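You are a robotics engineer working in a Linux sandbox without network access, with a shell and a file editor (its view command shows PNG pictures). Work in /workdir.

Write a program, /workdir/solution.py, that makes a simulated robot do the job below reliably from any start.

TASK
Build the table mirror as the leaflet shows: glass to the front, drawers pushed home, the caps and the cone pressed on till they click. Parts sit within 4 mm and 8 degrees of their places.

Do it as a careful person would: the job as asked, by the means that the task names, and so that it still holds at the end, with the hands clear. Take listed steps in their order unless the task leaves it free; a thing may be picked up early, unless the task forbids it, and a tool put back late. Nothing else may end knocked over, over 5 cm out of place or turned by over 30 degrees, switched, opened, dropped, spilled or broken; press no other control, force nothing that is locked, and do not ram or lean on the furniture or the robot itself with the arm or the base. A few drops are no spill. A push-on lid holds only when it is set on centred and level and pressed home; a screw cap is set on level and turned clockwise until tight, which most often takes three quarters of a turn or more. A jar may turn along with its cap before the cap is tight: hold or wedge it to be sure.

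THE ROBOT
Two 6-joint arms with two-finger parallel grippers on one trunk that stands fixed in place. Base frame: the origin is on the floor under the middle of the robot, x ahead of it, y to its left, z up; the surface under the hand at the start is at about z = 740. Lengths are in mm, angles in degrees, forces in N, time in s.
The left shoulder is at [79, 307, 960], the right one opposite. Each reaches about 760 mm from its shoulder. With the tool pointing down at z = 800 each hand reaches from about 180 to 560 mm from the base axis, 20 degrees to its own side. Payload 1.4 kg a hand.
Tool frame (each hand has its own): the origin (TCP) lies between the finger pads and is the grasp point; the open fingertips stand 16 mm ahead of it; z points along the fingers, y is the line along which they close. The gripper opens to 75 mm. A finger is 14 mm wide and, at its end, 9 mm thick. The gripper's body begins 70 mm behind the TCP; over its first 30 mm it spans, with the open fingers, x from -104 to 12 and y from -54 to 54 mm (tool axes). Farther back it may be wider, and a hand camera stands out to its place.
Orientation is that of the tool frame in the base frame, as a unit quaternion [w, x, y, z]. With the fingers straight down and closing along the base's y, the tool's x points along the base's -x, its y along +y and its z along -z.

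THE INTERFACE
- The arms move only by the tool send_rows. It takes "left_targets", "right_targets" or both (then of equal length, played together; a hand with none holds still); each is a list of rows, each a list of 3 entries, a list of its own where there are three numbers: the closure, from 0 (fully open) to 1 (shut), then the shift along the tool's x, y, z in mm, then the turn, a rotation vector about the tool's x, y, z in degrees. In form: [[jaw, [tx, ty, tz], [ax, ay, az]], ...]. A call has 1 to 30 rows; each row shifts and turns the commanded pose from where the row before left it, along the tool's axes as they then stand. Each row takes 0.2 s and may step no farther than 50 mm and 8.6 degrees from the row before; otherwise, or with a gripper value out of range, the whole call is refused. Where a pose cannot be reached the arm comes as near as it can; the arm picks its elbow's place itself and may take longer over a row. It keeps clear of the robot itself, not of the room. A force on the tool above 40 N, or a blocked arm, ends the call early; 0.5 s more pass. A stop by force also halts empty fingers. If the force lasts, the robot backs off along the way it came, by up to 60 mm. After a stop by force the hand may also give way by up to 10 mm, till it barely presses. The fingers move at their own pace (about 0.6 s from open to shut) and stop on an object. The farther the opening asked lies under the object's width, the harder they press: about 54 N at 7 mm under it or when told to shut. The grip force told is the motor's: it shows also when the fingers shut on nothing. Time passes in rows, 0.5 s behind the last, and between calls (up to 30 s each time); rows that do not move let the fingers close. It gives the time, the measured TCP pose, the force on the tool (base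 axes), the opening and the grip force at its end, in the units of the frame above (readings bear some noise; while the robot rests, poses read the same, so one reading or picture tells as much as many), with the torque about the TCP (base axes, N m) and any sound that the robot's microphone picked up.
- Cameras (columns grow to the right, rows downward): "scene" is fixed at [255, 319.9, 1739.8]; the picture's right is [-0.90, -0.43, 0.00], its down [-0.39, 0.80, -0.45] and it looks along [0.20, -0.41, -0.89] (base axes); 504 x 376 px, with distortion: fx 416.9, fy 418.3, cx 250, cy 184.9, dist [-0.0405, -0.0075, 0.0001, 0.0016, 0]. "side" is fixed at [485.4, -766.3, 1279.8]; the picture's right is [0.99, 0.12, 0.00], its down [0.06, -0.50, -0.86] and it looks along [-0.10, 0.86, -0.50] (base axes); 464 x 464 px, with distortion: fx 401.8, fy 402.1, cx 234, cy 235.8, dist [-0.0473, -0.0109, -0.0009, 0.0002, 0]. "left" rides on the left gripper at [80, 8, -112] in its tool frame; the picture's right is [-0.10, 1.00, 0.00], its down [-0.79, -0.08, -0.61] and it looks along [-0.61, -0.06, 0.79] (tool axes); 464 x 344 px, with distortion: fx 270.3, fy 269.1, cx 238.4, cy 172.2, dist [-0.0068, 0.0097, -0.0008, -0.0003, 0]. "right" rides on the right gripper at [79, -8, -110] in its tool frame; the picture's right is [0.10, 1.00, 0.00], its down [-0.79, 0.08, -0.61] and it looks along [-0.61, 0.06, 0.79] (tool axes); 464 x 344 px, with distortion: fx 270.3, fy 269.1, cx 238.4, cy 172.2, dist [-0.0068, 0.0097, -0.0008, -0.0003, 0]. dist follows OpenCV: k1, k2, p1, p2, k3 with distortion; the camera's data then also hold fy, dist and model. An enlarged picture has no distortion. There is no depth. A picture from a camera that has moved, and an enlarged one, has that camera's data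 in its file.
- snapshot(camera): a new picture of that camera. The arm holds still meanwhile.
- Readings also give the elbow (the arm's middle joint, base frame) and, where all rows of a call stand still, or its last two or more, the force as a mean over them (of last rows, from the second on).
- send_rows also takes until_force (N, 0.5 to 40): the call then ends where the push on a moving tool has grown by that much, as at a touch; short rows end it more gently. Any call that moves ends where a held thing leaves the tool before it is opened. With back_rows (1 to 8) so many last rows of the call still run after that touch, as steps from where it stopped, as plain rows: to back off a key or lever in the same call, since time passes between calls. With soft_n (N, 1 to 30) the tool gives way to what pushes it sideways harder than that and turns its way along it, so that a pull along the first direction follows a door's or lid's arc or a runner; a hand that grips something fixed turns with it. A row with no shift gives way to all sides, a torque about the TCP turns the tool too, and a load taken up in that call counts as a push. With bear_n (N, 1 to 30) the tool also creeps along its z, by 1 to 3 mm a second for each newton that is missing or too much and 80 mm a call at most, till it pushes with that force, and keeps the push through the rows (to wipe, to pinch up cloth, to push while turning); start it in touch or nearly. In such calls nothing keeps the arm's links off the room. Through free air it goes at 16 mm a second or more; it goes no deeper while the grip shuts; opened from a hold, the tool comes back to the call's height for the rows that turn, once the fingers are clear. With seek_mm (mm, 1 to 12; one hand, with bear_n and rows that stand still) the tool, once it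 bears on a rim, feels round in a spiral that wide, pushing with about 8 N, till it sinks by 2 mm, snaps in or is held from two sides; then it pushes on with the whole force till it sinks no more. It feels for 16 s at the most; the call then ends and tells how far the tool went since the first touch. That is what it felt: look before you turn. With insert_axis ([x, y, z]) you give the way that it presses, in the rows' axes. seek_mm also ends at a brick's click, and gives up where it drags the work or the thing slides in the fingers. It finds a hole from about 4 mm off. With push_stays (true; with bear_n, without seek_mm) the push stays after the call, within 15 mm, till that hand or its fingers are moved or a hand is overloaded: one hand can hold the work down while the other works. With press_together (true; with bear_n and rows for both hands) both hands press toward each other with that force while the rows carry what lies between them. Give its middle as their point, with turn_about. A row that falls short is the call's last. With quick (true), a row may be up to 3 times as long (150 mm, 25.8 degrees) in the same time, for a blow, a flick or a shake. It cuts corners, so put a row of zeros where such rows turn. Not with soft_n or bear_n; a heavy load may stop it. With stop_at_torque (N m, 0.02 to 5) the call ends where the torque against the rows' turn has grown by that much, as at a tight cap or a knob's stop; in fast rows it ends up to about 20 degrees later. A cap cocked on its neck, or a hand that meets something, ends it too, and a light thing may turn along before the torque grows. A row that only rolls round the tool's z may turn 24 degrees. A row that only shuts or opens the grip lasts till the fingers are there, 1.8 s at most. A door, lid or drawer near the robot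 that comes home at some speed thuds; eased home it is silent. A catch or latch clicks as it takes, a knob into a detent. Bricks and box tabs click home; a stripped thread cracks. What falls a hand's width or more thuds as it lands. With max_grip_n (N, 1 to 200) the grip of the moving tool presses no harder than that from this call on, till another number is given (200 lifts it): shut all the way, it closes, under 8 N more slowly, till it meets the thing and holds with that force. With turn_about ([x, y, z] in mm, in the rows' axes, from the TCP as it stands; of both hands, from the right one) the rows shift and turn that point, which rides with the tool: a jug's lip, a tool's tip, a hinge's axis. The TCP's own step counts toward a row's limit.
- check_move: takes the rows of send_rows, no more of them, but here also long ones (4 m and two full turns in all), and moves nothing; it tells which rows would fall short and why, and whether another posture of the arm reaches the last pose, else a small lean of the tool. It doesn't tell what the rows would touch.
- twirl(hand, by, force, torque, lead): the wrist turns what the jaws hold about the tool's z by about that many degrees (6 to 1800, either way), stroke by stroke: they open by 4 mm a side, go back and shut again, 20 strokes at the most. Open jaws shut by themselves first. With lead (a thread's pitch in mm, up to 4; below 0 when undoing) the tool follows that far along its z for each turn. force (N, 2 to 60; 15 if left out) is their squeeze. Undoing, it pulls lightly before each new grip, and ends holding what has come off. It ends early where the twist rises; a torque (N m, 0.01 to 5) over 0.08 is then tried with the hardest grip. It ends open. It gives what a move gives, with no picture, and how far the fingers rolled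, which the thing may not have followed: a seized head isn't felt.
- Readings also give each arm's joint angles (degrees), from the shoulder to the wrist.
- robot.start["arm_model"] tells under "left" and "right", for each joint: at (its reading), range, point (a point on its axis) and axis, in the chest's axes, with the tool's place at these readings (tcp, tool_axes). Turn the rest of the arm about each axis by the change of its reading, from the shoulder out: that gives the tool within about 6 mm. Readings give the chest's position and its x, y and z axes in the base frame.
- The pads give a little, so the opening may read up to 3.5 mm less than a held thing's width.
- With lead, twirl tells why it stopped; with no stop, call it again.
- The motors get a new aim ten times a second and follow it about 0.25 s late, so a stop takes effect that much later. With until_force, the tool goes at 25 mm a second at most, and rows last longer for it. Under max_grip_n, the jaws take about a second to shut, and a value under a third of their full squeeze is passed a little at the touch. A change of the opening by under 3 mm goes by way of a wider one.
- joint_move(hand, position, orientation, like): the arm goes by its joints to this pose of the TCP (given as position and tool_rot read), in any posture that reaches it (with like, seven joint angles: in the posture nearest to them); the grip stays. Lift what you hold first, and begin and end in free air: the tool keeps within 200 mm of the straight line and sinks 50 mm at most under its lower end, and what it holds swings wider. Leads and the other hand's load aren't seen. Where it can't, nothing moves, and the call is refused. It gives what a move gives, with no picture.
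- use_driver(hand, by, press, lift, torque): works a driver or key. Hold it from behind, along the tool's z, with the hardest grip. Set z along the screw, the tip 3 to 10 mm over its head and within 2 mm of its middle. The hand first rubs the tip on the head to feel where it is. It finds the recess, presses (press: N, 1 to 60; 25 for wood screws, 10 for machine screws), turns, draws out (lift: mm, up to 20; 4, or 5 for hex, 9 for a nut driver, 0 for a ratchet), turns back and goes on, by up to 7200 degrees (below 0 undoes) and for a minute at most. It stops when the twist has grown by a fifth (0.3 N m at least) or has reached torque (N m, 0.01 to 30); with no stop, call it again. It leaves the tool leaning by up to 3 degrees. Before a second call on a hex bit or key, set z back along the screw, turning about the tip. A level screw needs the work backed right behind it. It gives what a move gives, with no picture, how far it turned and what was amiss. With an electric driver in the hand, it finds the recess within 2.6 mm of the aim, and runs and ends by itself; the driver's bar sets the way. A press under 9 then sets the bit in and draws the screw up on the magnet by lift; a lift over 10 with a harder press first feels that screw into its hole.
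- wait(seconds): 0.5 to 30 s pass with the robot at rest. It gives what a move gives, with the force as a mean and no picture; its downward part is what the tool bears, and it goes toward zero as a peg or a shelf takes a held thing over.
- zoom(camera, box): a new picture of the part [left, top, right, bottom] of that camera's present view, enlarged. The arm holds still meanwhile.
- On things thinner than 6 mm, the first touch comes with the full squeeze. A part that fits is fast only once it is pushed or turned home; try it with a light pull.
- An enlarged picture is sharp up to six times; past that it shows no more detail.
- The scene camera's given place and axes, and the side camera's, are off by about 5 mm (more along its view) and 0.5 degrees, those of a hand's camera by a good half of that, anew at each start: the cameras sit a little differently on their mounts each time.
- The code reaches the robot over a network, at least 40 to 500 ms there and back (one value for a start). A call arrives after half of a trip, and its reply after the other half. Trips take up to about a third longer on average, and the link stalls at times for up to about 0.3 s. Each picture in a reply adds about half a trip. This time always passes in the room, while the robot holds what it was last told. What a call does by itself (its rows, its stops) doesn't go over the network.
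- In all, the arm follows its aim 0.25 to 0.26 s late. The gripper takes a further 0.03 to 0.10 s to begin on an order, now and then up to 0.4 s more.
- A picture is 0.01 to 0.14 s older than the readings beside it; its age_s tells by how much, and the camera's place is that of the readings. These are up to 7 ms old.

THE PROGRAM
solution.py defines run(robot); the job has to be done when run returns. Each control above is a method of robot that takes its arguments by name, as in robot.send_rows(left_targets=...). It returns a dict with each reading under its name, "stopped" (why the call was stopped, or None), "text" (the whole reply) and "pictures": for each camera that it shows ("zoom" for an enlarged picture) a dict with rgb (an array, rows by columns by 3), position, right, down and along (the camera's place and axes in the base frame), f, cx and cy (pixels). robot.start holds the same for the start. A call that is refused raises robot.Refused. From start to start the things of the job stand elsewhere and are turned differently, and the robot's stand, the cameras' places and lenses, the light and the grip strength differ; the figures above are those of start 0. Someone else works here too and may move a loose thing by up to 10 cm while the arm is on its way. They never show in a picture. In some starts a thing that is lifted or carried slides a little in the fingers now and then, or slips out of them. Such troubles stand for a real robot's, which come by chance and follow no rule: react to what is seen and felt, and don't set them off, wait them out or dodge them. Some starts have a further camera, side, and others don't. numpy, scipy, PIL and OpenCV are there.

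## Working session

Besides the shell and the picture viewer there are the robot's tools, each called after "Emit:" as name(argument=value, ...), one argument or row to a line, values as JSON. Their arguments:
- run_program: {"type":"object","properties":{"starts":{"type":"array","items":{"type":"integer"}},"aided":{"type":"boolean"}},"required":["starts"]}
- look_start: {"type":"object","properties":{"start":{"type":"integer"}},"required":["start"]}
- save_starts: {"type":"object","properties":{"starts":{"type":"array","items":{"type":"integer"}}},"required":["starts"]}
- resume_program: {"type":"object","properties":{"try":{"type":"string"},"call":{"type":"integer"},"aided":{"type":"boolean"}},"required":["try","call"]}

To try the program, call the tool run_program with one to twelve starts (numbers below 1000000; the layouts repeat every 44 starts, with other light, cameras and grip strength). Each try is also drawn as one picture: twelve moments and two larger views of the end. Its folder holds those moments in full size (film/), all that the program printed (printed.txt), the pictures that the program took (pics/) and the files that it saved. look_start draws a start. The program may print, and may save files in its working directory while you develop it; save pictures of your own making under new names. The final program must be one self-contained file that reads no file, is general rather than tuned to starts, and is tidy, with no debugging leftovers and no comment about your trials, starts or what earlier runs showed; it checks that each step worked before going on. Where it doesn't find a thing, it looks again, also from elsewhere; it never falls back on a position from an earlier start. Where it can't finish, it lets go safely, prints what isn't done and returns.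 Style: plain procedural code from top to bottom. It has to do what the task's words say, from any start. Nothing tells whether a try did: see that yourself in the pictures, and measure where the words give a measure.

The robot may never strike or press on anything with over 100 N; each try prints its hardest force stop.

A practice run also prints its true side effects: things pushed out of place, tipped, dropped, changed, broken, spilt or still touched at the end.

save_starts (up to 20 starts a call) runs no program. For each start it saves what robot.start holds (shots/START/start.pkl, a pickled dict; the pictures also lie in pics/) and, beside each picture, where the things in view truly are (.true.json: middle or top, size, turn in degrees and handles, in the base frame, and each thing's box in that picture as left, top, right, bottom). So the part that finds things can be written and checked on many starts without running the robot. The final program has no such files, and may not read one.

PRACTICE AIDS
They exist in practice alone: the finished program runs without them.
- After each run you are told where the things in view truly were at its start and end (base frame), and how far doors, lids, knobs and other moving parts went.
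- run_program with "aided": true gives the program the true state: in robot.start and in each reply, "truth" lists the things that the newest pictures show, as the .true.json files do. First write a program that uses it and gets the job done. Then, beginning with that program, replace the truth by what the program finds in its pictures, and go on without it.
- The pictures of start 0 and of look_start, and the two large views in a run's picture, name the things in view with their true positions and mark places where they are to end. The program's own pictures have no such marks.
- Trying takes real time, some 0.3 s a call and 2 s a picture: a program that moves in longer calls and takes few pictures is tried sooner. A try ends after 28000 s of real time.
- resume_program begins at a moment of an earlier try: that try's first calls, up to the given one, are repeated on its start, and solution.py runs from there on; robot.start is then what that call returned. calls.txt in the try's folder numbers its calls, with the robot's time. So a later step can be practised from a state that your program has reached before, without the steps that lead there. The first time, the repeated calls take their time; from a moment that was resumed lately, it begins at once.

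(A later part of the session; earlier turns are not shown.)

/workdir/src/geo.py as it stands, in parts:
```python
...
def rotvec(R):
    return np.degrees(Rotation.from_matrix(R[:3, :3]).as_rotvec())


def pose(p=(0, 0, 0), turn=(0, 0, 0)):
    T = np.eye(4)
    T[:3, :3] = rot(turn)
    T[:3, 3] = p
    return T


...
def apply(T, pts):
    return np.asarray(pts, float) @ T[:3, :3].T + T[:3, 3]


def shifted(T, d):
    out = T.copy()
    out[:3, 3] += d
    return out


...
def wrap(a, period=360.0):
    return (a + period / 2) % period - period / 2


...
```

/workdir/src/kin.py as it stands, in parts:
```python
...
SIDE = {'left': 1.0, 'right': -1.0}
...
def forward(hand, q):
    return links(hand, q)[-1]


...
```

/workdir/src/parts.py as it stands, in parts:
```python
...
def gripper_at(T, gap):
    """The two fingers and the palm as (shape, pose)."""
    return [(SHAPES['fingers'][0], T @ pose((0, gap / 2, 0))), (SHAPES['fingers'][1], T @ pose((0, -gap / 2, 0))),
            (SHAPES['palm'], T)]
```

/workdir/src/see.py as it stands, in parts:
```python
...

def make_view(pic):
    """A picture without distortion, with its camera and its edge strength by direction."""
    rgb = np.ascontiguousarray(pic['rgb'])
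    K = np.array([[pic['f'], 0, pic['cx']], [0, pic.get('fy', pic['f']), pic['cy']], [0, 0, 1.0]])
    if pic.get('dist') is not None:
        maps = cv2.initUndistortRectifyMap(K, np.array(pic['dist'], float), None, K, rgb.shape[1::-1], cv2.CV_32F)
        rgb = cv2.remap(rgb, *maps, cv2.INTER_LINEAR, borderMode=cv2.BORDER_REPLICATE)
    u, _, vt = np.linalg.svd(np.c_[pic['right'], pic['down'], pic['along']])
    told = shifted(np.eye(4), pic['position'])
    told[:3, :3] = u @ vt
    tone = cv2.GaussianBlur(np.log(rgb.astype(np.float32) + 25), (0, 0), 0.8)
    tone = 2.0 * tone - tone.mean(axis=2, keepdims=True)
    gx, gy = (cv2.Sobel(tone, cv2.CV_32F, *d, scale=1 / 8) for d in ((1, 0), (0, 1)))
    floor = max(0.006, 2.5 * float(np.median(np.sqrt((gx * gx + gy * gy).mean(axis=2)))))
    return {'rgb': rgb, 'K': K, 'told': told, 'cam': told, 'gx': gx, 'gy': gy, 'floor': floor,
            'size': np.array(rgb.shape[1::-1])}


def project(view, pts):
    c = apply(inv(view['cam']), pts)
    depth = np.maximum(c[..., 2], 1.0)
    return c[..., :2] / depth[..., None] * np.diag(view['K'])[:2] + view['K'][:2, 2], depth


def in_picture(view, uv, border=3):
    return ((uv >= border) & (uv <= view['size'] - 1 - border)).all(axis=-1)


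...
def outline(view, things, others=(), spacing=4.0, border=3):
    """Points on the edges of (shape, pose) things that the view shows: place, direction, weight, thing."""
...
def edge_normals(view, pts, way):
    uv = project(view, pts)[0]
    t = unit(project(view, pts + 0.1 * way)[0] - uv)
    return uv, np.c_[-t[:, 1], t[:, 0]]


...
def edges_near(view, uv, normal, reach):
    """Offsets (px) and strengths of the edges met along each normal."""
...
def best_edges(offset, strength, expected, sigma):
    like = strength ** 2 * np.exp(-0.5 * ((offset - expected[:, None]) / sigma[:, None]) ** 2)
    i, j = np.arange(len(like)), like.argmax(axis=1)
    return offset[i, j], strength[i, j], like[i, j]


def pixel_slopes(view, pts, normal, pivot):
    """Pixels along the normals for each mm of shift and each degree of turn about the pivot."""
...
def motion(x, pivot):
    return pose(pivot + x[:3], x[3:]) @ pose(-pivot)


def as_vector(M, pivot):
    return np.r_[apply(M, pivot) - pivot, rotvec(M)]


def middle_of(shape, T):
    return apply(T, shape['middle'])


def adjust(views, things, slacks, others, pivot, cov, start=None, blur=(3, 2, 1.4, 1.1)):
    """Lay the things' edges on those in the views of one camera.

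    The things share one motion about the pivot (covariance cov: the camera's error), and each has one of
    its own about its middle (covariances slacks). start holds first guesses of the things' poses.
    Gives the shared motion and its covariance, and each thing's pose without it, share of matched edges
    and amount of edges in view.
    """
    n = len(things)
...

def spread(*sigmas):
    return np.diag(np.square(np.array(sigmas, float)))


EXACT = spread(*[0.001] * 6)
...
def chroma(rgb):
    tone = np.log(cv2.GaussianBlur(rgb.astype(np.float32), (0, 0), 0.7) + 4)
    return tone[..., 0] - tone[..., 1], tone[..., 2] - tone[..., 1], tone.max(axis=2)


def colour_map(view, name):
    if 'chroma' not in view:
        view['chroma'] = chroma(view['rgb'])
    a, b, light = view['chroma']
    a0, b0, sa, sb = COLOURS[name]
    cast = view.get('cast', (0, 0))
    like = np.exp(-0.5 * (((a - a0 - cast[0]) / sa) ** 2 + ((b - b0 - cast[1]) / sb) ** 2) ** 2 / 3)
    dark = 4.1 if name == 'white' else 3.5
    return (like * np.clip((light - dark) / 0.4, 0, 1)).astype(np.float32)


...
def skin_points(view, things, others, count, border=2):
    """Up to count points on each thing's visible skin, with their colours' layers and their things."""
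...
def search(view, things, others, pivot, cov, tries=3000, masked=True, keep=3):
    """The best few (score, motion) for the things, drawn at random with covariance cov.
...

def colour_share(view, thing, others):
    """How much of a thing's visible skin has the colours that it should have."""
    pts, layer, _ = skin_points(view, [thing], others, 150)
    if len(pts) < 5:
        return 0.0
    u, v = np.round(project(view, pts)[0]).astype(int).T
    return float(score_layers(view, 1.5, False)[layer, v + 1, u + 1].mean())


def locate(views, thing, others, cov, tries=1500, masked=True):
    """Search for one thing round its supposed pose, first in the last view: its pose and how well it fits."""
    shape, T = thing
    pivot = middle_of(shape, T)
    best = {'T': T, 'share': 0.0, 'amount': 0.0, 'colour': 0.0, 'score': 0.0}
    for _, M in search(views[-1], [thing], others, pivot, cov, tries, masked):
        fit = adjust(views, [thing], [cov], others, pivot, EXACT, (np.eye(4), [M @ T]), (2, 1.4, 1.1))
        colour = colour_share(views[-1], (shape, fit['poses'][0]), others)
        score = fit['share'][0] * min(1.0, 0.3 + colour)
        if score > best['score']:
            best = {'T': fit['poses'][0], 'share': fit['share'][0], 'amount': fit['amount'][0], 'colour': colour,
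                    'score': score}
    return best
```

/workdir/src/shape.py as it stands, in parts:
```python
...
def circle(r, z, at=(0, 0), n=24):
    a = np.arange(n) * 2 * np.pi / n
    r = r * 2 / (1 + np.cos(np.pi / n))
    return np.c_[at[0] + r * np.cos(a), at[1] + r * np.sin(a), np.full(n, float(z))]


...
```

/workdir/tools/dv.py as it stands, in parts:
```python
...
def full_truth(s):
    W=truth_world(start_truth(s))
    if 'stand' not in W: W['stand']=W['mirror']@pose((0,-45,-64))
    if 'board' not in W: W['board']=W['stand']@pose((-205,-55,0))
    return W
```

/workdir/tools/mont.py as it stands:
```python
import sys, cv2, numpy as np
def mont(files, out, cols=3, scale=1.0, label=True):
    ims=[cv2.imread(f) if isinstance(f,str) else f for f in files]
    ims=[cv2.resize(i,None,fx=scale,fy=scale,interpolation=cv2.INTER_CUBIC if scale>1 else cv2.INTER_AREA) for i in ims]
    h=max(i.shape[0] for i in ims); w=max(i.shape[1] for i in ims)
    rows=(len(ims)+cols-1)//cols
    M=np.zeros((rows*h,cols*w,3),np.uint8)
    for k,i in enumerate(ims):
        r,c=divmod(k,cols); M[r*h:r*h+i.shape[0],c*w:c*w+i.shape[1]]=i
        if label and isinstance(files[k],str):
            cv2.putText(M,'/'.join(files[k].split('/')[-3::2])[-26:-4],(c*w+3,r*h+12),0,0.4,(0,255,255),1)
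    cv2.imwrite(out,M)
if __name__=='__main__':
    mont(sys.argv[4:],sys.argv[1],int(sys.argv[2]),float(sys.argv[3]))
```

View /workdir/v/a.png

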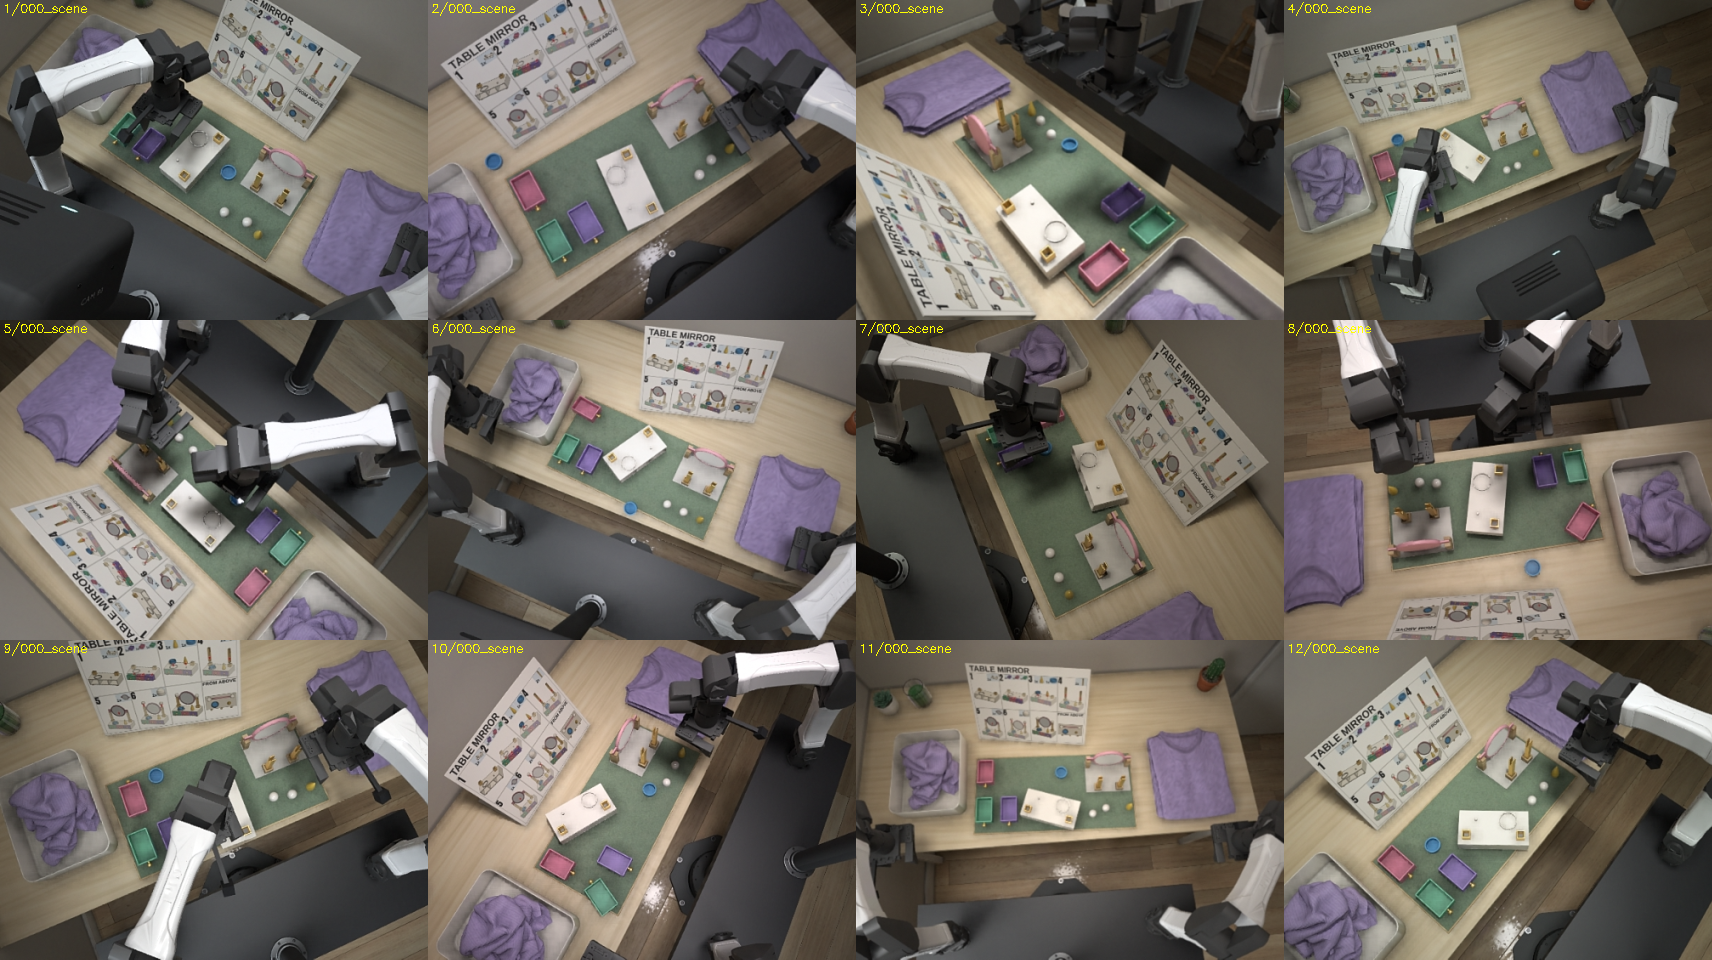

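```bash
cd /workdir && ls runs/002_start0/pics runs/003_start0/pics runs/004_start0/pics | grep png | tr '\n' ' '; python3 tools/mont.py v/a.png 4 0.9 runs/005_start5/pics/{005_zoom,006_zoom,007_zoom,011_left,014_left,018_left,022_left,038_zoom,068_right,071_right,075_right,098_zoom}.png
```

```text
000_left.png 000_right.png 000_scene.png 000_side.png 001_zoom.png 002_zoom.png 003_zoom.png 004_zoom.png 005_zoom.png 006_zoom.png 007_zoom.png 008_zoom.png 009_zoom.png 010_zoom.png 011_zoom.png 012_zoom.png 000_left.png 000_right.png 000_scene.png 000_side.png 021_right.png 022_zoom.png 000_left.png 000_right.png 000_scene.png 000_side.png 001_zoom.png 002_zoom.png 003_zoom.png 004_zoom.png 005_zoom.png 006_zoom.png 007_zoom.png 008_zoom.png 009_zoom.png 014_right.png 015_zoom.png 016_zoom.png 017_zoom.png 021_right.png 022_zoom.png 023_zoom.png 024_zoom.png 028_right.png 029_zoom.png 030_zoom.png 031_zoom.png 032_zoom.png 036_right.png 037_zoom.png 038_zoom.png 043_left.png 044_zoom.png 048_left.png 049_zoom.png 053_left.png 054_zoom.png 057_left.png 058_zoom.png 060_zoom.png 
```

View /workdir/v/a.png

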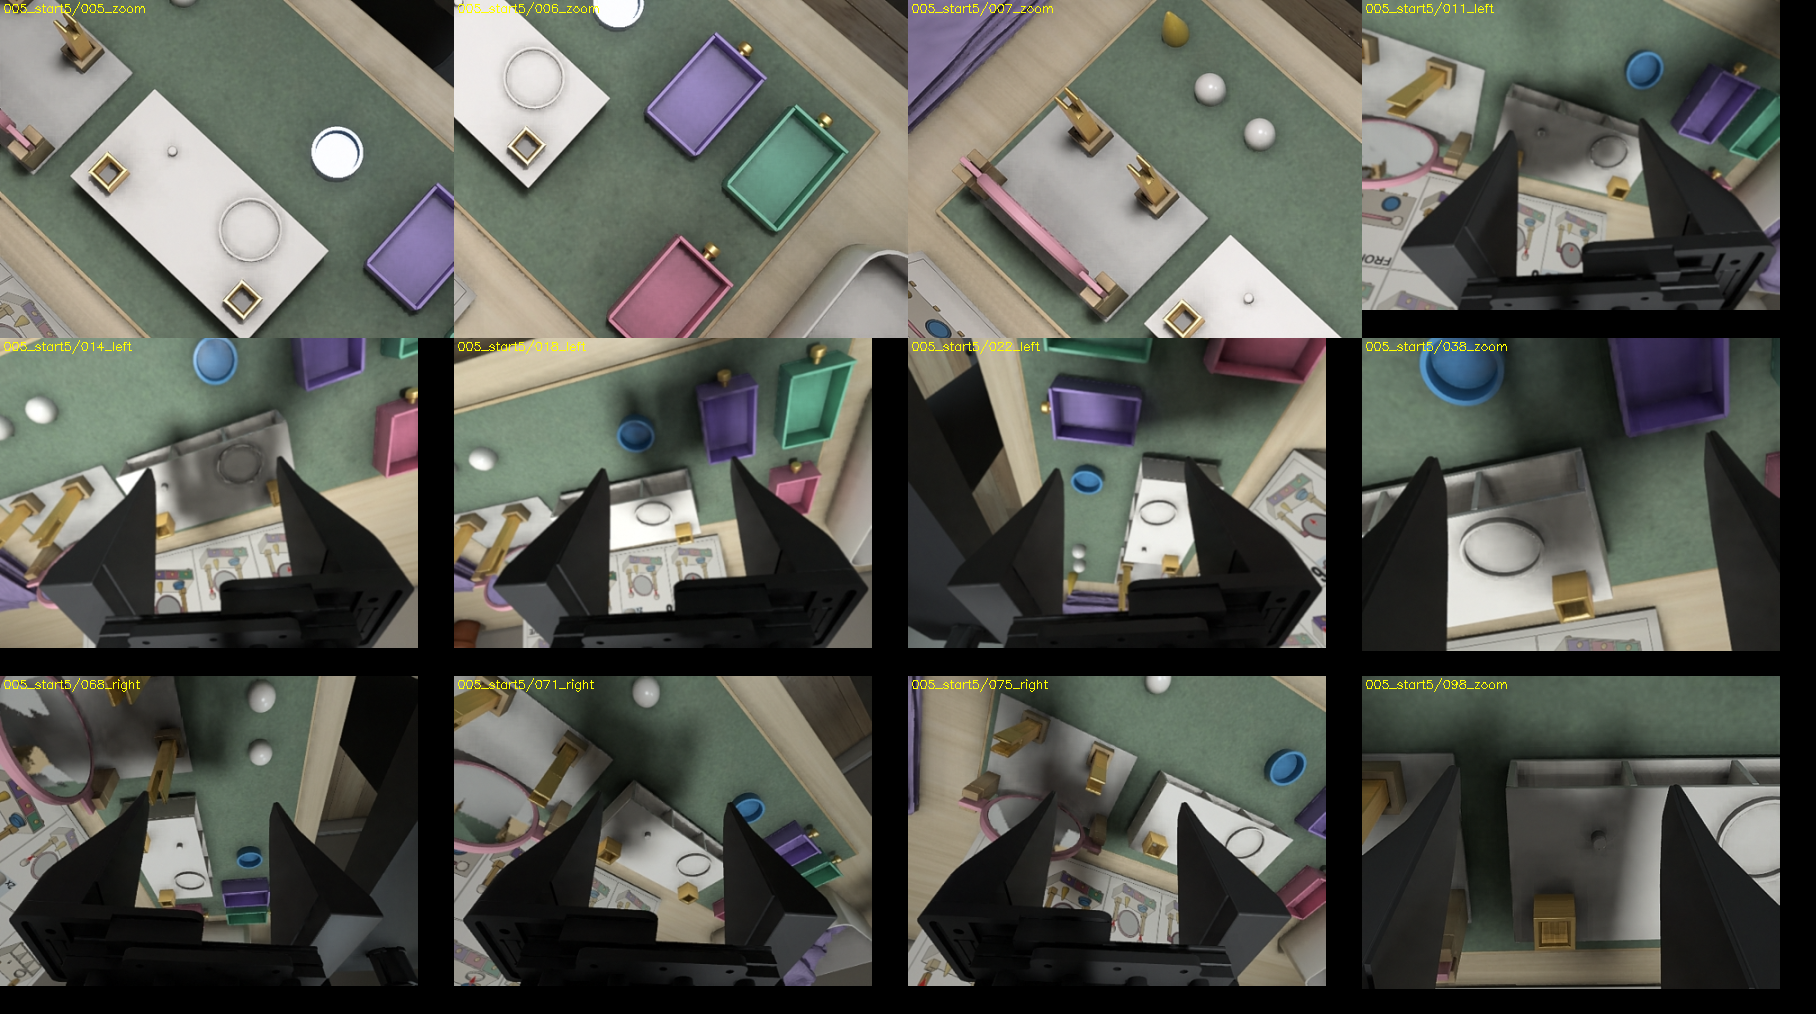

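```bash
cd /workdir && cat > /tmp/t.py <<'E'
import sys; sys.path.insert(0,'/workdir/tools')
from dv import *
L=pickle.load(open('runs/005_start0/log.pkl','rb'))
g=[e for e in L if e['tag']=='gripper' and e['box'] is not None]
ims=[]
for e in g[:6]:
    v=make_view(e['pic']); r=e['read']
    w,x,y,z=r['right_tool_rot']; T=np.eye(4); T[:3,:3]=Rotation.from_quat([x,y,z,w]).as_matrix(); T[:3,3]=r['right_position']
    im=v['rgb'][...,::-1].copy(); im=np.clip(255*(im/255.)**0.6,0,255).astype(np.uint8)
    if e['cam']=='side':
      for s,TT in gripper_at(T,r['right_finger_gap']):
        for p in project(v,apply(TT,s['corners']))[0]: cv2.circle(im,(int(p[0]),int(p[1])),2,(0,255,255),-1)
    ims.append(im)
mont(ims,'v/a.png',3,1.2)
print(e['read']); print({k:v for k,v in e['pic'].items() if k!='rgb'})
for h in SIDE: print(forward(h,[-35,-25,120,85,90,0]))
E
python3 /tmp/t.py
```

```text
{'stopped': None, 'clock': 174.2, 'left_position': [261.6, 102.0, 1081.9], 'left_tool_rot': [0.337, 0.579, 0.687, -0.282], 'left_force': [-0.1, -0.1, -0.5], 'left_moment': [0.04, -0.01, -0.02], 'left_finger_gap': 74.7, 'left_gripper_force': 0.1, 'left_joint angles': [27.5, -22.3, 0.0, 109.3, 55.1, 51.2, -38.9], 'left_elbow': [-11.3, 337.1, 1202.8], 'right_position': [302.1, -130.3, 961.0], 'right_tool_rot': [0.0, -0.426, 0.905, -0.001], 'right_force': [-0.8, -1.1, -1.0], 'right_moment': [0.01, -0.02, -0.01], 'right_finger_gap': 75.2, 'right_gripper_force': 0.0, 'right_joint angles': [37.0, 14.5, 0.0, 92.5, 72.9, 90.1, -13.4], 'right_elbow': [131.1, -248.8, 1217.1], "left joints allow a turn about the tool's z of": [80.0, -170.0], 'chest position': [-0.1, -0.0, 960.0], 'chest axes': [[1.0, 0.0, 0.0], [0.0, 1.0, 0.0], [0.0, 0.0, 1.0]], 'truth': [{'name': 'cream drawer chest', 'centre': [517.0,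 -57.0, 785.0], 'size': [196.0, 100.0, 74.0], 'yaw': -89.0, 'tilt': 0, 'foot_top_z': [748.0, 822.0]}, {'name': 'green mini drawer', 'centre': [396.0, 186.0, 765.0], 'size': [58.0, 105.0, 34.0], 'yaw': -89.0, 'tilt': 0, 'foot_top_z': [748.0, 782.0]}, {'name': 'pink mini drawer', 'centre': [543.0, 189.0, 765.0], 'size': [58.0, 105.0, 34.0], 'yaw': -89.0, 'tilt': 0, 'foot_top_z': [748.0, 782.0]}, {'name': 'purple mini drawer', 'centre': [397.0, 96.0, 765.0], 'size': [58.0, 105.0, 34.0], 'yaw': -89.0, 'tilt': 0, 'foot_top_z': [748.0, 782.0]}, {'name': 'gold mirror post', 'centre': [485.0, -232.0, 805.0], 'size': [14.0, 14.0, 107.0], 'yaw': -89.0, 'tilt': 0, 'foot_top_z': [752.0, 859.0]}, {'name': 'gold mirror post', 'centre': [486.0, -312.0, 805.0], 'size': [14.0, 14.0, 107.0], 'yaw': -89.0, 'tilt': 0, 'foot_top_z': [752.0, 859.0]}, {'name': 'round pink mirror', 'centre': [576.0, -271.0, 812.0], 'size': [161.0, 10.0, 116.0], 'yaw': -89.0, 'tilt': 0, 'foot_top_z': [754.0, 870.0]}, {'name': 'blue earring dish', 'centre': [373.0, -65.0, 756.0], 'size': [44.0, 44.0, 16.0], 'yaw': 11.0, 'tilt': 0, 'foot_top_z': [748.0, 764.0]}, {'name': 'white post cap', 'centre': [369.0, -204.0, 759.0], 'size': [27.0, 27.0, 22.0], 'yaw': -6.0, 'tilt': 0, 'foot_top_z': [748.0, 770.0]}, {'name': 'white post cap', 'centre': [386.0, -269.0, 759.0], 'size': [27.0, 27.0, 22.0], 'yaw': -89.0, 'tilt': 0, 'foot_top_z': [748.0, 770.0]}, {'name': 'yellow ring cone', 'centre': [387.0, -329.0, 773.0], 'size': [24.0, 24.0, 50.0], 'yaw': -89.0, 'tilt': 0, 'foot_top_z': [748.0, 798.0]}, {'name': 'green felt board', 'centre': [472.0, -68.0, 744.0], 'size': [600.0, 300.0, 8.0], 'yaw': -89.0, 'tilt': 0, 'foot_top_z': [740.0, 748.0]}, {'name': 'wooden parts stand', 'centre': [531.0, -272.0, 781.0], 'size': [168.0,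 124.0, 66.0], 'yaw': -89.0, 'tilt': 0, 'foot_top_z': [748.0, 814.0]}]}
{'position': array([ 485.4, -766.3, 1279.8]), 'right': array([0.99, 0.12, 0.  ]), 'down': array([ 0.06, -0.5 , -0.86]), 'along': array([-0.1 ,  0.86, -0.5 ]), 'f': 1051.1, 'cx': 403.4, 'cy': 409.0, 'age_s': 0.069}
[[ -0.82  -0.57   0.   153.16]
 [ -0.57   0.82   0.   365.23]
 [ -0.     0.    -1.   997.38]
 [  0.     0.     0.     1.  ]]
[[  -0.82    0.57    0.    153.16]
 [   0.57    0.82   -0.   -365.23]
 [  -0.      0.     -1.    997.38]
 [   0.      0.      0.      1.  ]]
```

View /workdir/v/a.png

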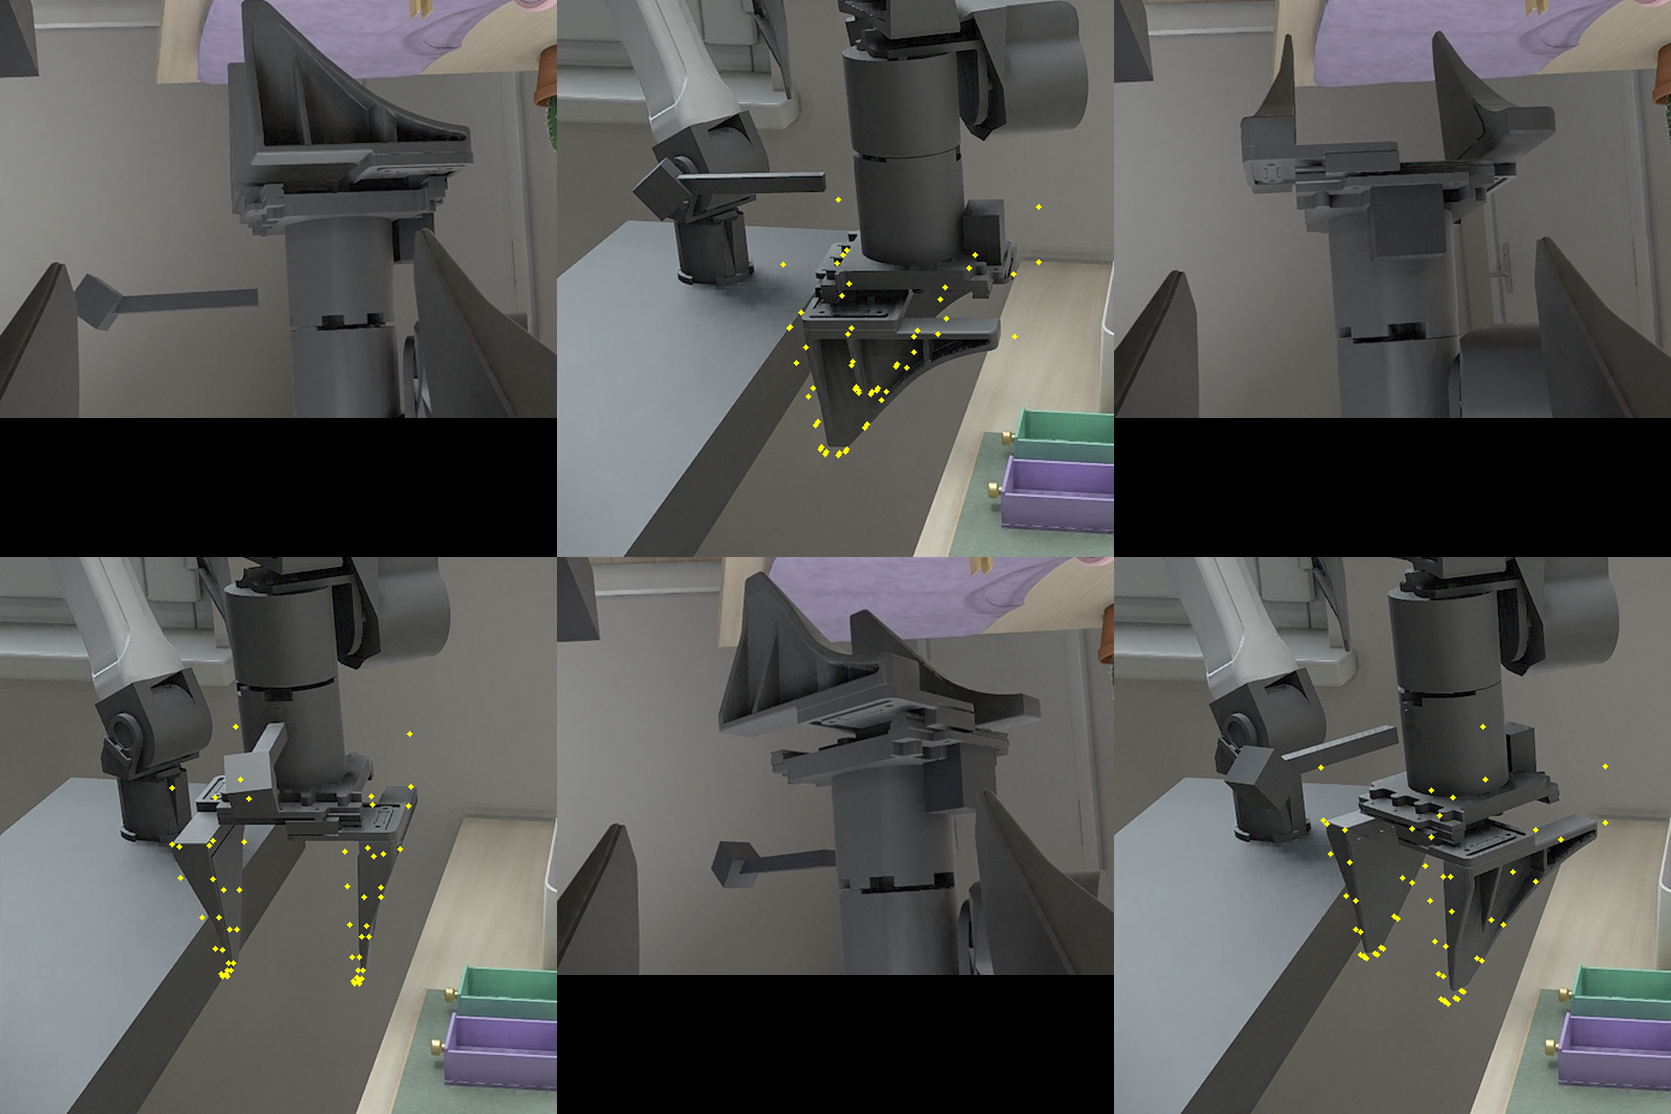

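```bash
cd /workdir && cat > src/kin.py <<'E'
from geo import *


# ---------------------------------------------------------------- arm kinematics

SIDE = {'left': 1.0, 'right': -1.0}
BASE_X, BASE_Y, BASE_Z, SHOULDER_OUT = 60.0, 300.0, 960.0, 20.0
UPPER_ARM, FOREARM, WRIST_LINK = 264.0, (245.0, 60.0), 74.0
WRIST_IN_TOOL = np.array([-44.0, 0.0, -166.3])
JOINT_LOW = np.array([-148.0, -88.0, 23.0, -88.0, 2.0, -118.0])
JOINT_HIGH = np.array([173.0, 118.0, 175.0, 88.0, 178.0, 118.0])
TOOL_AT_REST = np.diag([-1.0, 1.0, -1.0])
PARKED = np.array([-35.0, -25.0, 120.0, 85.0, 90.0, 0.0])


def links(hand, q):
    """Frames of the six links, each at its joint, and then the tool's."""
    s = SIDE[hand]
    T1 = pose((BASE_X, s * BASE_Y, BASE_Z), (0, 0, -s * q[0]))
    T2 = T1 @ pose((SHOULDER_OUT, 0, 0), (0, q[1], 0))
    T3 = T2 @ pose((0, 0, UPPER_ARM), (0, q[2] - 90, 0))
    T4 = T3 @ pose((FOREARM[0], 0, FOREARM[1]), (0, q[3] - 90, 0))
    T5 = T4 @ pose((0, 0, -WRIST_LINK), (s * (q[4] - 90), 0, 0))
    T6 = T5 @ pose(turn=(0, 0, s * q[5]))
    return [T1, T2, T3, T4, T5, T6, T6 @ pose(turn=(0, 180, 0)) @ pose(-WRIST_IN_TOOL)]


def forward(hand, q):
    return links(hand, q)[-1]


def inverse(hand, T):
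    """Joint angles for a tool pose, or for an array of them; out of reach, the elbow's is past its limit."""
    s = SIDE[hand]
    x, y, z = np.moveaxis(T[..., :3, :3] @ WRIST_IN_TOOL + T[..., :3, 3] - (BASE_X, s * BASE_Y, BASE_Z), -1, 0)
    az = np.arctan2(y, x)
    M = T[..., :3, :3] @ TOOL_AT_REST
    ahead = np.cos(az) * M[..., 0, 2] + np.sin(az) * M[..., 1, 2]
    aside = np.cos(az)[..., None] * M[..., 1, :] - np.sin(az)[..., None] * M[..., 0, :]
    pitch = np.arctan2(ahead, M[..., 2, 2])
    lean = -np.arcsin(np.clip(aside[..., 2], -1, 1))
    spin = np.arctan2(aside[..., 0], aside[..., 1])
    r = np.hypot(x, y) + WRIST_LINK * np.sin(pitch) - SHOULDER_OUT
    h = z + WRIST_LINK * np.cos(pitch)
    fore = np.hypot(*FOREARM)
    c = (r * r + h * h - UPPER_ARM ** 2 - fore ** 2) / (2 * UPPER_ARM * fore)
    bend = np.arccos(np.clip(c, -1, 1)) - 2 * np.maximum(c - 1, 0)
    q2 = np.arctan2(r, h) - np.arctan2(fore * np.sin(bend), UPPER_ARM + fore * np.cos(bend))
    q3 = bend + np.arctan2(FOREARM[1], FOREARM[0])
    q4 = wrap(pitch - q2 - q3 + np.pi, 2 * np.pi)
    return np.degrees(np.stack([-s * az, q2, q3, q4, np.pi / 2 + s * lean, s * spin], axis=-1))


def margin_of(q):
    """Degrees from the nearest joint limit."""
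    return np.minimum(q - JOINT_LOW, JOINT_HIGH - q).min(axis=-1)
E
cat > /tmp/t.py <<'E'
import sys; sys.path.insert(0,'/workdir/tools')
from dv import *
rng=np.random.default_rng(0)
for h in SIDE:
    Q=rng.uniform([-60,-20,30,-60,30,-110],[60,70,130,80,150,110],(50,6)); T=np.array([forward(h,q) for q in Q])
    print(np.abs(inverse(h,T)-Q).max(axis=1).round(3).max(), inverse(h,T[0]).shape)
# colour statistics of the felt in all cameras
for s in range(20):
    st=pickle.load(open(f'shots/{s}/start.pkl','rb')); W=full_truth(s); out=[]
    for cam in ('scene','side'):
        if cam not in st['pictures']: continue
        v=make_view(st['pictures'][cam]); a,b,l=chroma(v['rgb'])
        pts=apply(W['board'],np.c_[rng.uniform(-290,290,800),rng.uniform(-140,140,800),np.zeros(800)])
        uv=project(v,pts)[0]; k=in_picture(v,uv); u,w=uv[k].round().astype(int).T
        g=(a[w,u]<-0.02)&(a[w,u]>-0.35)&(l[w,u]>3.8)&(b[w,u]<0)
        out.append(f"{cam} in {k.mean():.2f} felt {g.mean():.2f} a {np.median(a[w,u][g]):.3f} b {np.median(b[w,u][g]):.3f} l {np.exp(np.median(l[w,u][g])):.0f} pos {v['cam'][:3,3].round()}")
    print(s,' | '.join(out))
for h in SIDE: print([pickle.load(open(f'shots/{s}/start.pkl','rb'))[h+'_position'] for s in range(0,20,2)])
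E
python3 /tmp/t.py
```

```text
0.0 (6,)
0.0 (6,)
0 scene in 1.00 felt 0.57 a -0.104 b -0.170 l 104 pos [ 255.  320. 1740.] | side in 1.00 felt 0.63 a -0.167 b -0.136 l 121 pos [ 485. -766. 1280.]
1 scene in 1.00 felt 0.49 a -0.153 b -0.141 l 106 pos [  32. -147. 1775.] | side in 1.00 felt 0.31 a -0.119 b -0.149 l 105 pos [ 689. -840. 1126.]
2 scene in 1.00 felt 0.57 a -0.117 b -0.115 l 109 pos [ 277.  112. 1781.] | side in 1.00 felt 0.49 a -0.148 b -0.076 l 106 pos [  -7. -979. 1314.]
3 scene in 1.00 felt 0.55 a -0.122 b -0.168 l 121 pos [ 752.  454. 1473.] | side in 1.00 felt 0.48 a -0.139 b -0.150 l 118 pos [ -199. -1003.  1267.]
4 scene in 1.00 felt 0.50 a -0.138 b -0.185 l 113 pos [  58.   50. 2179.] | side in 1.00 felt 0.35 a -0.111 b -0.185 l 110 pos [ 816. -837. 1272.]
5 scene in 1.00 felt 0.44 a -0.124 b -0.139 l 111 pos [ 474.  132. 1740.] | side in 1.00 felt 0.39 a -0.117 b -0.163 l 127 pos [  10. -669. 1260.]
6 scene in 1.00 felt 0.62 a -0.120 b -0.139 l 138 pos [ 127.  -80. 1831.] | side in 1.00 felt 0.35 a -0.114 b -0.151 l 142 pos [ 503. -916. 1142.]
7 scene in 1.00 felt 0.51 a -0.098 b -0.230 l 91 pos [ 271. -322. 1788.] | side in 1.00 felt 0.51 a -0.100 b -0.226 l 127 pos [  -57. -1207.  1170.]
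8 scene in 1.00 felt 0.56 a -0.083 b -0.170 l 102 pos [ 658.  -84. 1719.] | side in 1.00 felt 0.35 a -0.145 b -0.137 l 93 pos [ 115. -828. 1101.]
9 scene in 1.00 felt 0.45 a -0.126 b -0.163 l 117 pos [ 247.   69. 1759.] | side in 1.00 felt 0.35 a -0.148 b -0.151 l 110 pos [ 248. -804. 1108.]
10 scene in 1.00 felt 0.60 a -0.087 b -0.145 l 127 pos [ 290.  317. 1751.] | side in 1.00 felt 0.52 a -0.131 b -0.111 l 119 pos [ 314. -676. 1196.]
11 scene in 1.00 felt 0.56 a -0.092 b -0.190 l 130 pos [ 195.  -32. 1877.] | side in 1.00 felt 0.46 a -0.116 b -0.169 l 107 pos [  888. -1191.  1447.]
12 scene in 1.00 felt 0.57 a -0.129 b -0.186 l 130 pos [ 245.  181. 1774.] | side in 1.00 felt 0.33 a -0.085 b -0.217 l 133 pos [ 366. -846. 1105.]
13 scene in 1.00 felt 0.47 a -0.126 b -0.206 l 115 pos [ 284.  110. 1822.] | side in 1.00 felt 0.22 a -0.058 b -0.219 l 116 pos [ 113. -807. 1074.]
14 scene in 1.00 felt 0.59 a -0.081 b -0.191 l 143 pos [ 196.  234. 1799.] | side in 1.00 felt 0.35 a -0.049 b -0.201 l 125 pos [ 443. -819. 1276.]
15 scene in 1.00 felt 0.52 a -0.112 b -0.140 l 108 pos [ 441.  109. 1826.] | side in 1.00 felt 0.44 a -0.124 b -0.117 l 108 pos [  32.  707. 1265.]
16 scene in 1.00 felt 0.43 a -0.090 b -0.181 l 91 pos [ 359.  241. 2079.] | side in 1.00 felt 0.34 a -0.106 b -0.173 l 110 pos [ 115. -770. 1124.]
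17 scene in 1.00 felt 0.60 a -0.135 b -0.143 l 106 pos [ 623.  -38. 1738.] | side in 1.00 felt 0.51 a -0.126 b -0.142 l 105 pos [ 311. -767. 1262.]
18 scene in 1.00 felt 0.62 a -0.097 b -0.186 l 137 pos [ 310.  237. 1762.] | side in 1.00 felt 0.28 a -0.079 b -0.179 l 117 pos [   -4. -1094.  1179.]
19 scene in 1.00 felt 0.52 a -0.128 b -0.175 l 124 pos [ 611.  228. 2110.] | side in 1.00 felt 0.29 a -0.085 b -0.157 l 118 pos [ -298. -1587.  1211.]
[[296.9, 401.2, 988.0], [278.3, 437.1, 991.1], [304.8, 136.9, 991.8], [268.1, 450.3, 1028.6], [273.3, 19.2, 991.7], [254.9, 464.1, 1017.0], [298.8, 395.4, 989.3], [295.4, 405.4, 989.7], [264.0, 70.4, 991.7], [299.7, 390.9, 986.0]]
[[286.3, -272.1, 990.9], [330.8, -214.8, 991.7], [248.0, -476.7, 992.1], [252.2, -472.4, 989.9], [308.6, -246.0, 991.6], [301.9, -145.6, 992.0], [316.3, -301.2, 991.6], [309.0, -245.4, 991.7], [288.5, -168.0, 1016.1], [301.8, -253.8, 991.7]]
```

```bash
cd /workdir && python3 - <<'E'
import re
s=open('src/see.py').read()
a=s.index('def adjust('); b=s.index('def spread(')
s=s[:a]+'''def moved(M, things):
    return [(shape, M @ T) for shape, T in things]


def adjust(views, bodies, slacks, others, pivot, cov, start=None, blur=(3, 2, 1.4, 1.1)):
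    """Lay the edges of bodies, each a list of (shape, pose) things, on those in the views of one camera.

    The bodies share one motion about the pivot (covariance cov: the camera's error), and each has one of
    its own about its middle (covariances slacks); start holds first guesses of these motions.
    Gives the motions and their covariances, and each thing's amount of edges in view and matched share.
    """
    prior = block_diag(*[np.linalg.inv(c) for c in [cov] + list(slacks)])
    pivots = np.array([pivot] + [middle_of(*body[0]) for body in bodies])
    body_of = np.repeat(np.arange(len(bodies)), [len(body) for body in bodies]) + 1
    moves = list(start or [np.eye(4)] * len(pivots))
    info, share, amount = prior, np.zeros(len(body_of)), np.zeros(len(body_of))
    for sigma in blur:
        now = [thing for body, M in zip(bodies, moves[1:]) for thing in moved(moves[0] @ M, body)]
        centres = np.array([apply(M, p) for M, p in zip(moves, pivots)])
        rows = []
        for view in views:
            pts, way, weight, owner = outline(view, now, others)
            if len(pts):
                uv, normal = edge_normals(view, pts, way)
                J = np.zeros((len(pts), len(pivots), 6))
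                J[:, 0] = pixel_slopes(view, pts, normal, centres[0])
                J[np.arange(len(pts)), body_of[owner]] = pixel_slopes(
                    view, pts, normal, apply(moves[0], centres[body_of[owner]]))
                noise = np.hypot(0.9, 0.25 * view['K'][0, 0] / project(view, pts)[1])
                rows.append((J.reshape(len(pts), -1), weight, owner, noise)
                            + edges_near(view, uv, normal, int(3 * sigma * noise.max()) + 3))
        if not rows:
            break
        widest = max(row[4].shape[1] for row in rows)
        rows = [row[:4] + tuple(np.pad(a, ((0, 0), (0, widest - a.shape[1]))) for a in row[4:]) for row in rows]
        J, weight, owner, noise, offset, strength = (np.concatenate(x) for x in zip(*rows))
        x0 = np.concatenate([as_vector(M, p) for M, p in zip(moves, pivots)])
        x = np.zeros(len(x0))
        for _ in range(4):
            found, clear, like = best_edges(offset, strength, J @ x, sigma * noise)
            w = 0.25 * weight * like / noise ** 2
            info = prior + J.T @ (w[:, None] * J)
            x = np.linalg.solve(info, J.T @ (w * found) - prior @ x0)
        moves = [motion(d, p) @ M for d, p, M in zip(x.reshape(-1, 6), centres, moves)]
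        fits = np.minimum(clear / 0.5, 1) * np.exp(-0.5 * ((found - J @ x) / (1.3 * noise)) ** 2)
        amount = np.bincount(owner, weight, len(body_of))
        share = np.bincount(owner, weight * fits, len(body_of)) / np.maximum(amount, 1e-6)
    full = np.linalg.inv(info)
    return {'moves': moves, 'covs': [full[i:i + 6, i:i + 6] for i in range(0, len(full), 6)],
            'share': share, 'amount': amount}


'''+s[b:]
a=s.index('def locate(')
s=s[:a]+'''def locate(views, body, others, cov, tries=1500, masked=True):
    """Search for a body round its supposed pose, first in the last view: its motion and how well it fits."""
    pivot = middle_of(*body[0])
    best = {'move': np.eye(4), 'cov': cov, 'share': 0.0, 'amount': 0.0, 'colour': 0.0, 'score': 0.0}
    for _, M in search(views[-1], body, others, pivot, cov, tries, masked):
        fit = adjust(views, [body], [cov], others, pivot, EXACT, [np.eye(4), M], (2, 1.4, 1.1))
        colour = colour_share(views[-1], moved(fit['moves'][1], body), others)
        share = fit['share'] @ fit['amount'] / max(fit['amount'].sum(), 1)
        score = share * min(1.0, 0.3 + colour)
        if score > best['score']:
            best = {'move': fit['moves'][1], 'cov': fit['covs'][1], 'share': share, 'amount': fit['amount'].sum(),
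                    'colour': colour, 'score': score}
    return best
'''
s=s.replace('''def colour_share(view, thing, others):
    """How much of a thing's visible skin has the colours that it should have."""
    pts, layer, _ = skin_points(view, [thing], others, 150)''','''def colour_share(view, things, others):
    """How much of the things' visible skin has the colours that it should have."""
    pts, layer, _ = skin_points(view, things, others, 150)''')
s=s.replace('''def make_view(pic):
    """A picture without distortion, with its camera and its edge strength by direction."""
    rgb = np.ascontiguousarray(pic['rgb'])
    K = np.array([[pic['f'], 0, pic['cx']], [0, pic.get('fy', pic['f']), pic['cy']], [0, 0, 1.0]])
    if pic.get('dist') is not None:
        maps = cv2.initUndistortRectifyMap(K, np.array(pic['dist'], float), None, K, rgb.shape[1::-1], cv2.CV_32F)
        rgb = cv2.remap(rgb, *maps, cv2.INTER_LINEAR, borderMode=cv2.BORDER_REPLICATE)
    u, _, vt = np.linalg.svd(np.c_[pic['right'], pic['down'], pic['along']])
    told = shifted(np.eye(4), pic['position'])
    told[:3, :3] = u @ vt
    tone''','''def make_view(pic):
    """A picture without distortion, as a view."""
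    rgb = np.ascontiguousarray(pic['rgb'])
    K = np.array([[pic['f'], 0, pic['cx']], [0, pic.get('fy', pic['f']), pic['cy']], [0, 0, 1.0]])
    if pic.get('dist') is not None:
        maps = cv2.initUndistortRectifyMap(K, np.array(pic['dist'], float), None, K, rgb.shape[1::-1], cv2.CV_32F)
        rgb = cv2.remap(rgb, *maps, cv2.INTER_LINEAR, borderMode=cv2.BORDER_REPLICATE)
    u, _, vt = np.linalg.svd(np.c_[pic['right'], pic['down'], pic['along']])
    told = shifted(np.eye(4), pic['position'])
    told[:3, :3] = u @ vt
    return view_of(rgb, K, told)


def view_of(rgb, K, told):
    """A picture with its camera and its gradients."""
    tone''')
s=s.replace('''def in_picture(''','''def at_height(view, uv, z):
    """Where the rays through the pixels meet a level plane."""
    rays = np.c_[(uv - view['K'][:2, 2]) / np.diag(view['K'])[:2], np.ones(len(uv))] @ view['cam'][:3, :3].T
    eye = view['cam'][:3, 3]
    return eye + rays * ((z - eye[2]) / np.minimum(rays[:, 2], -0.05))[:, None]


def in_picture(''')
s=s.replace('''    dark = 4.1 if name == 'white' else 3.5
    return (like * np.clip((light - dark) / 0.4, 0, 1)).astype(np.float32)''','''    dark = 4.1 if name == 'white' else 3.5
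    glare = 0.0 if name == 'felt' else 0.5 * (view['rgb'].min(axis=2) > 232)
    return np.maximum(like * np.clip((light - dark) / 0.4, 0, 1), glare).astype(np.float32)''')
open('src/see.py','w').write(s)
E
cat > src/dev1.py <<'E'
# data collection for the survey (development only)
from see import *
from kin import *
from parts import *
import pickle
def read_pose(r,h):
    w,x,y,z=r[h+'_tool_rot']; T=np.eye(4); T[:3,:3]=Rotation.from_quat([x,y,z,w]).as_matrix(); T[:3,3]=r[h+'_position']; return T
def rows(A,P):
    out=[]
    for B in P:
        D=inv(A)@B; out.append([0.0,D[:3,3].tolist(),rotvec(D).tolist()]); A=B
    return out
def run(robot):
    r=robot.start; R={}
    for h in SIDE:
        A=read_pose(r,h); q=inverse(h,A); R[h+'_targets']=rows(A,[forward(h,q+(PARKED-q)*(i+1)/20) for i in range(20)])
    r=robot.send_rows(**R)
    if r['stopped']: print(r['stopped'])
    wide=robot.snapshot(camera='scene'); v=make_view(wide['pictures']['scene'])
    tr={t['name']:t for t in wide['truth']+robot.start['truth']}
    m=tr['round pink mirror']; B=pose(m['centre'],(0,0,m['yaw']))@pose((-205,-100,-64))
    pts=apply(B,np.array([(x,y,0) for x in np.linspace(-360,360,19) for y in np.linspace(-200,280,13)]))
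    uv=project(v,pts)[0]; uv=uv[in_picture(v,uv)]
    k=np.linalg.norm(B[:3,3]-v['cam'][:3,3])/v['K'][0,0]/1.15
    size=v['size']/k; lo,hi=uv.min(0),uv.max(0); n=np.ceil((hi-lo-4)/(size-4)).astype(int); tiles=[]
    for i in range(n[0]):
        for j in range(n[1]):
            c=lo+(hi-lo-size)*np.array([i,j])/np.maximum(n-1,1); c=np.clip(c,0,v['size']-size)
            if ((uv>c+6)&(uv<c+size-6)).all(1).any(): tiles.append(robot.zoom(camera='scene',box=[int(x) for x in np.r_[c,c+size]])['pictures']['zoom'])
    uv=project(v,apply(B,(0,290,130)))[0]; size=v['size']/2.6; c=np.clip(uv-size/2,0,v['size']-size)
    leaf=robot.zoom(camera='scene',box=[int(x) for x in np.r_[c,c+size]])['pictures']['zoom']
    pickle.dump(dict(wide=wide['pictures']['scene'],tiles=tiles,leaf=leaf,truth=wide['truth'],keys={k:v for k,v in wide.items() if k not in ('pictures','truth')}),open('log.pkl','wb'))
    print(len(tiles))
E
cat > solution.py <<'E'
import sys; sys.path.insert(0,'/workdir/src')
from dev1 import *
E
```

```text
(no output)
```

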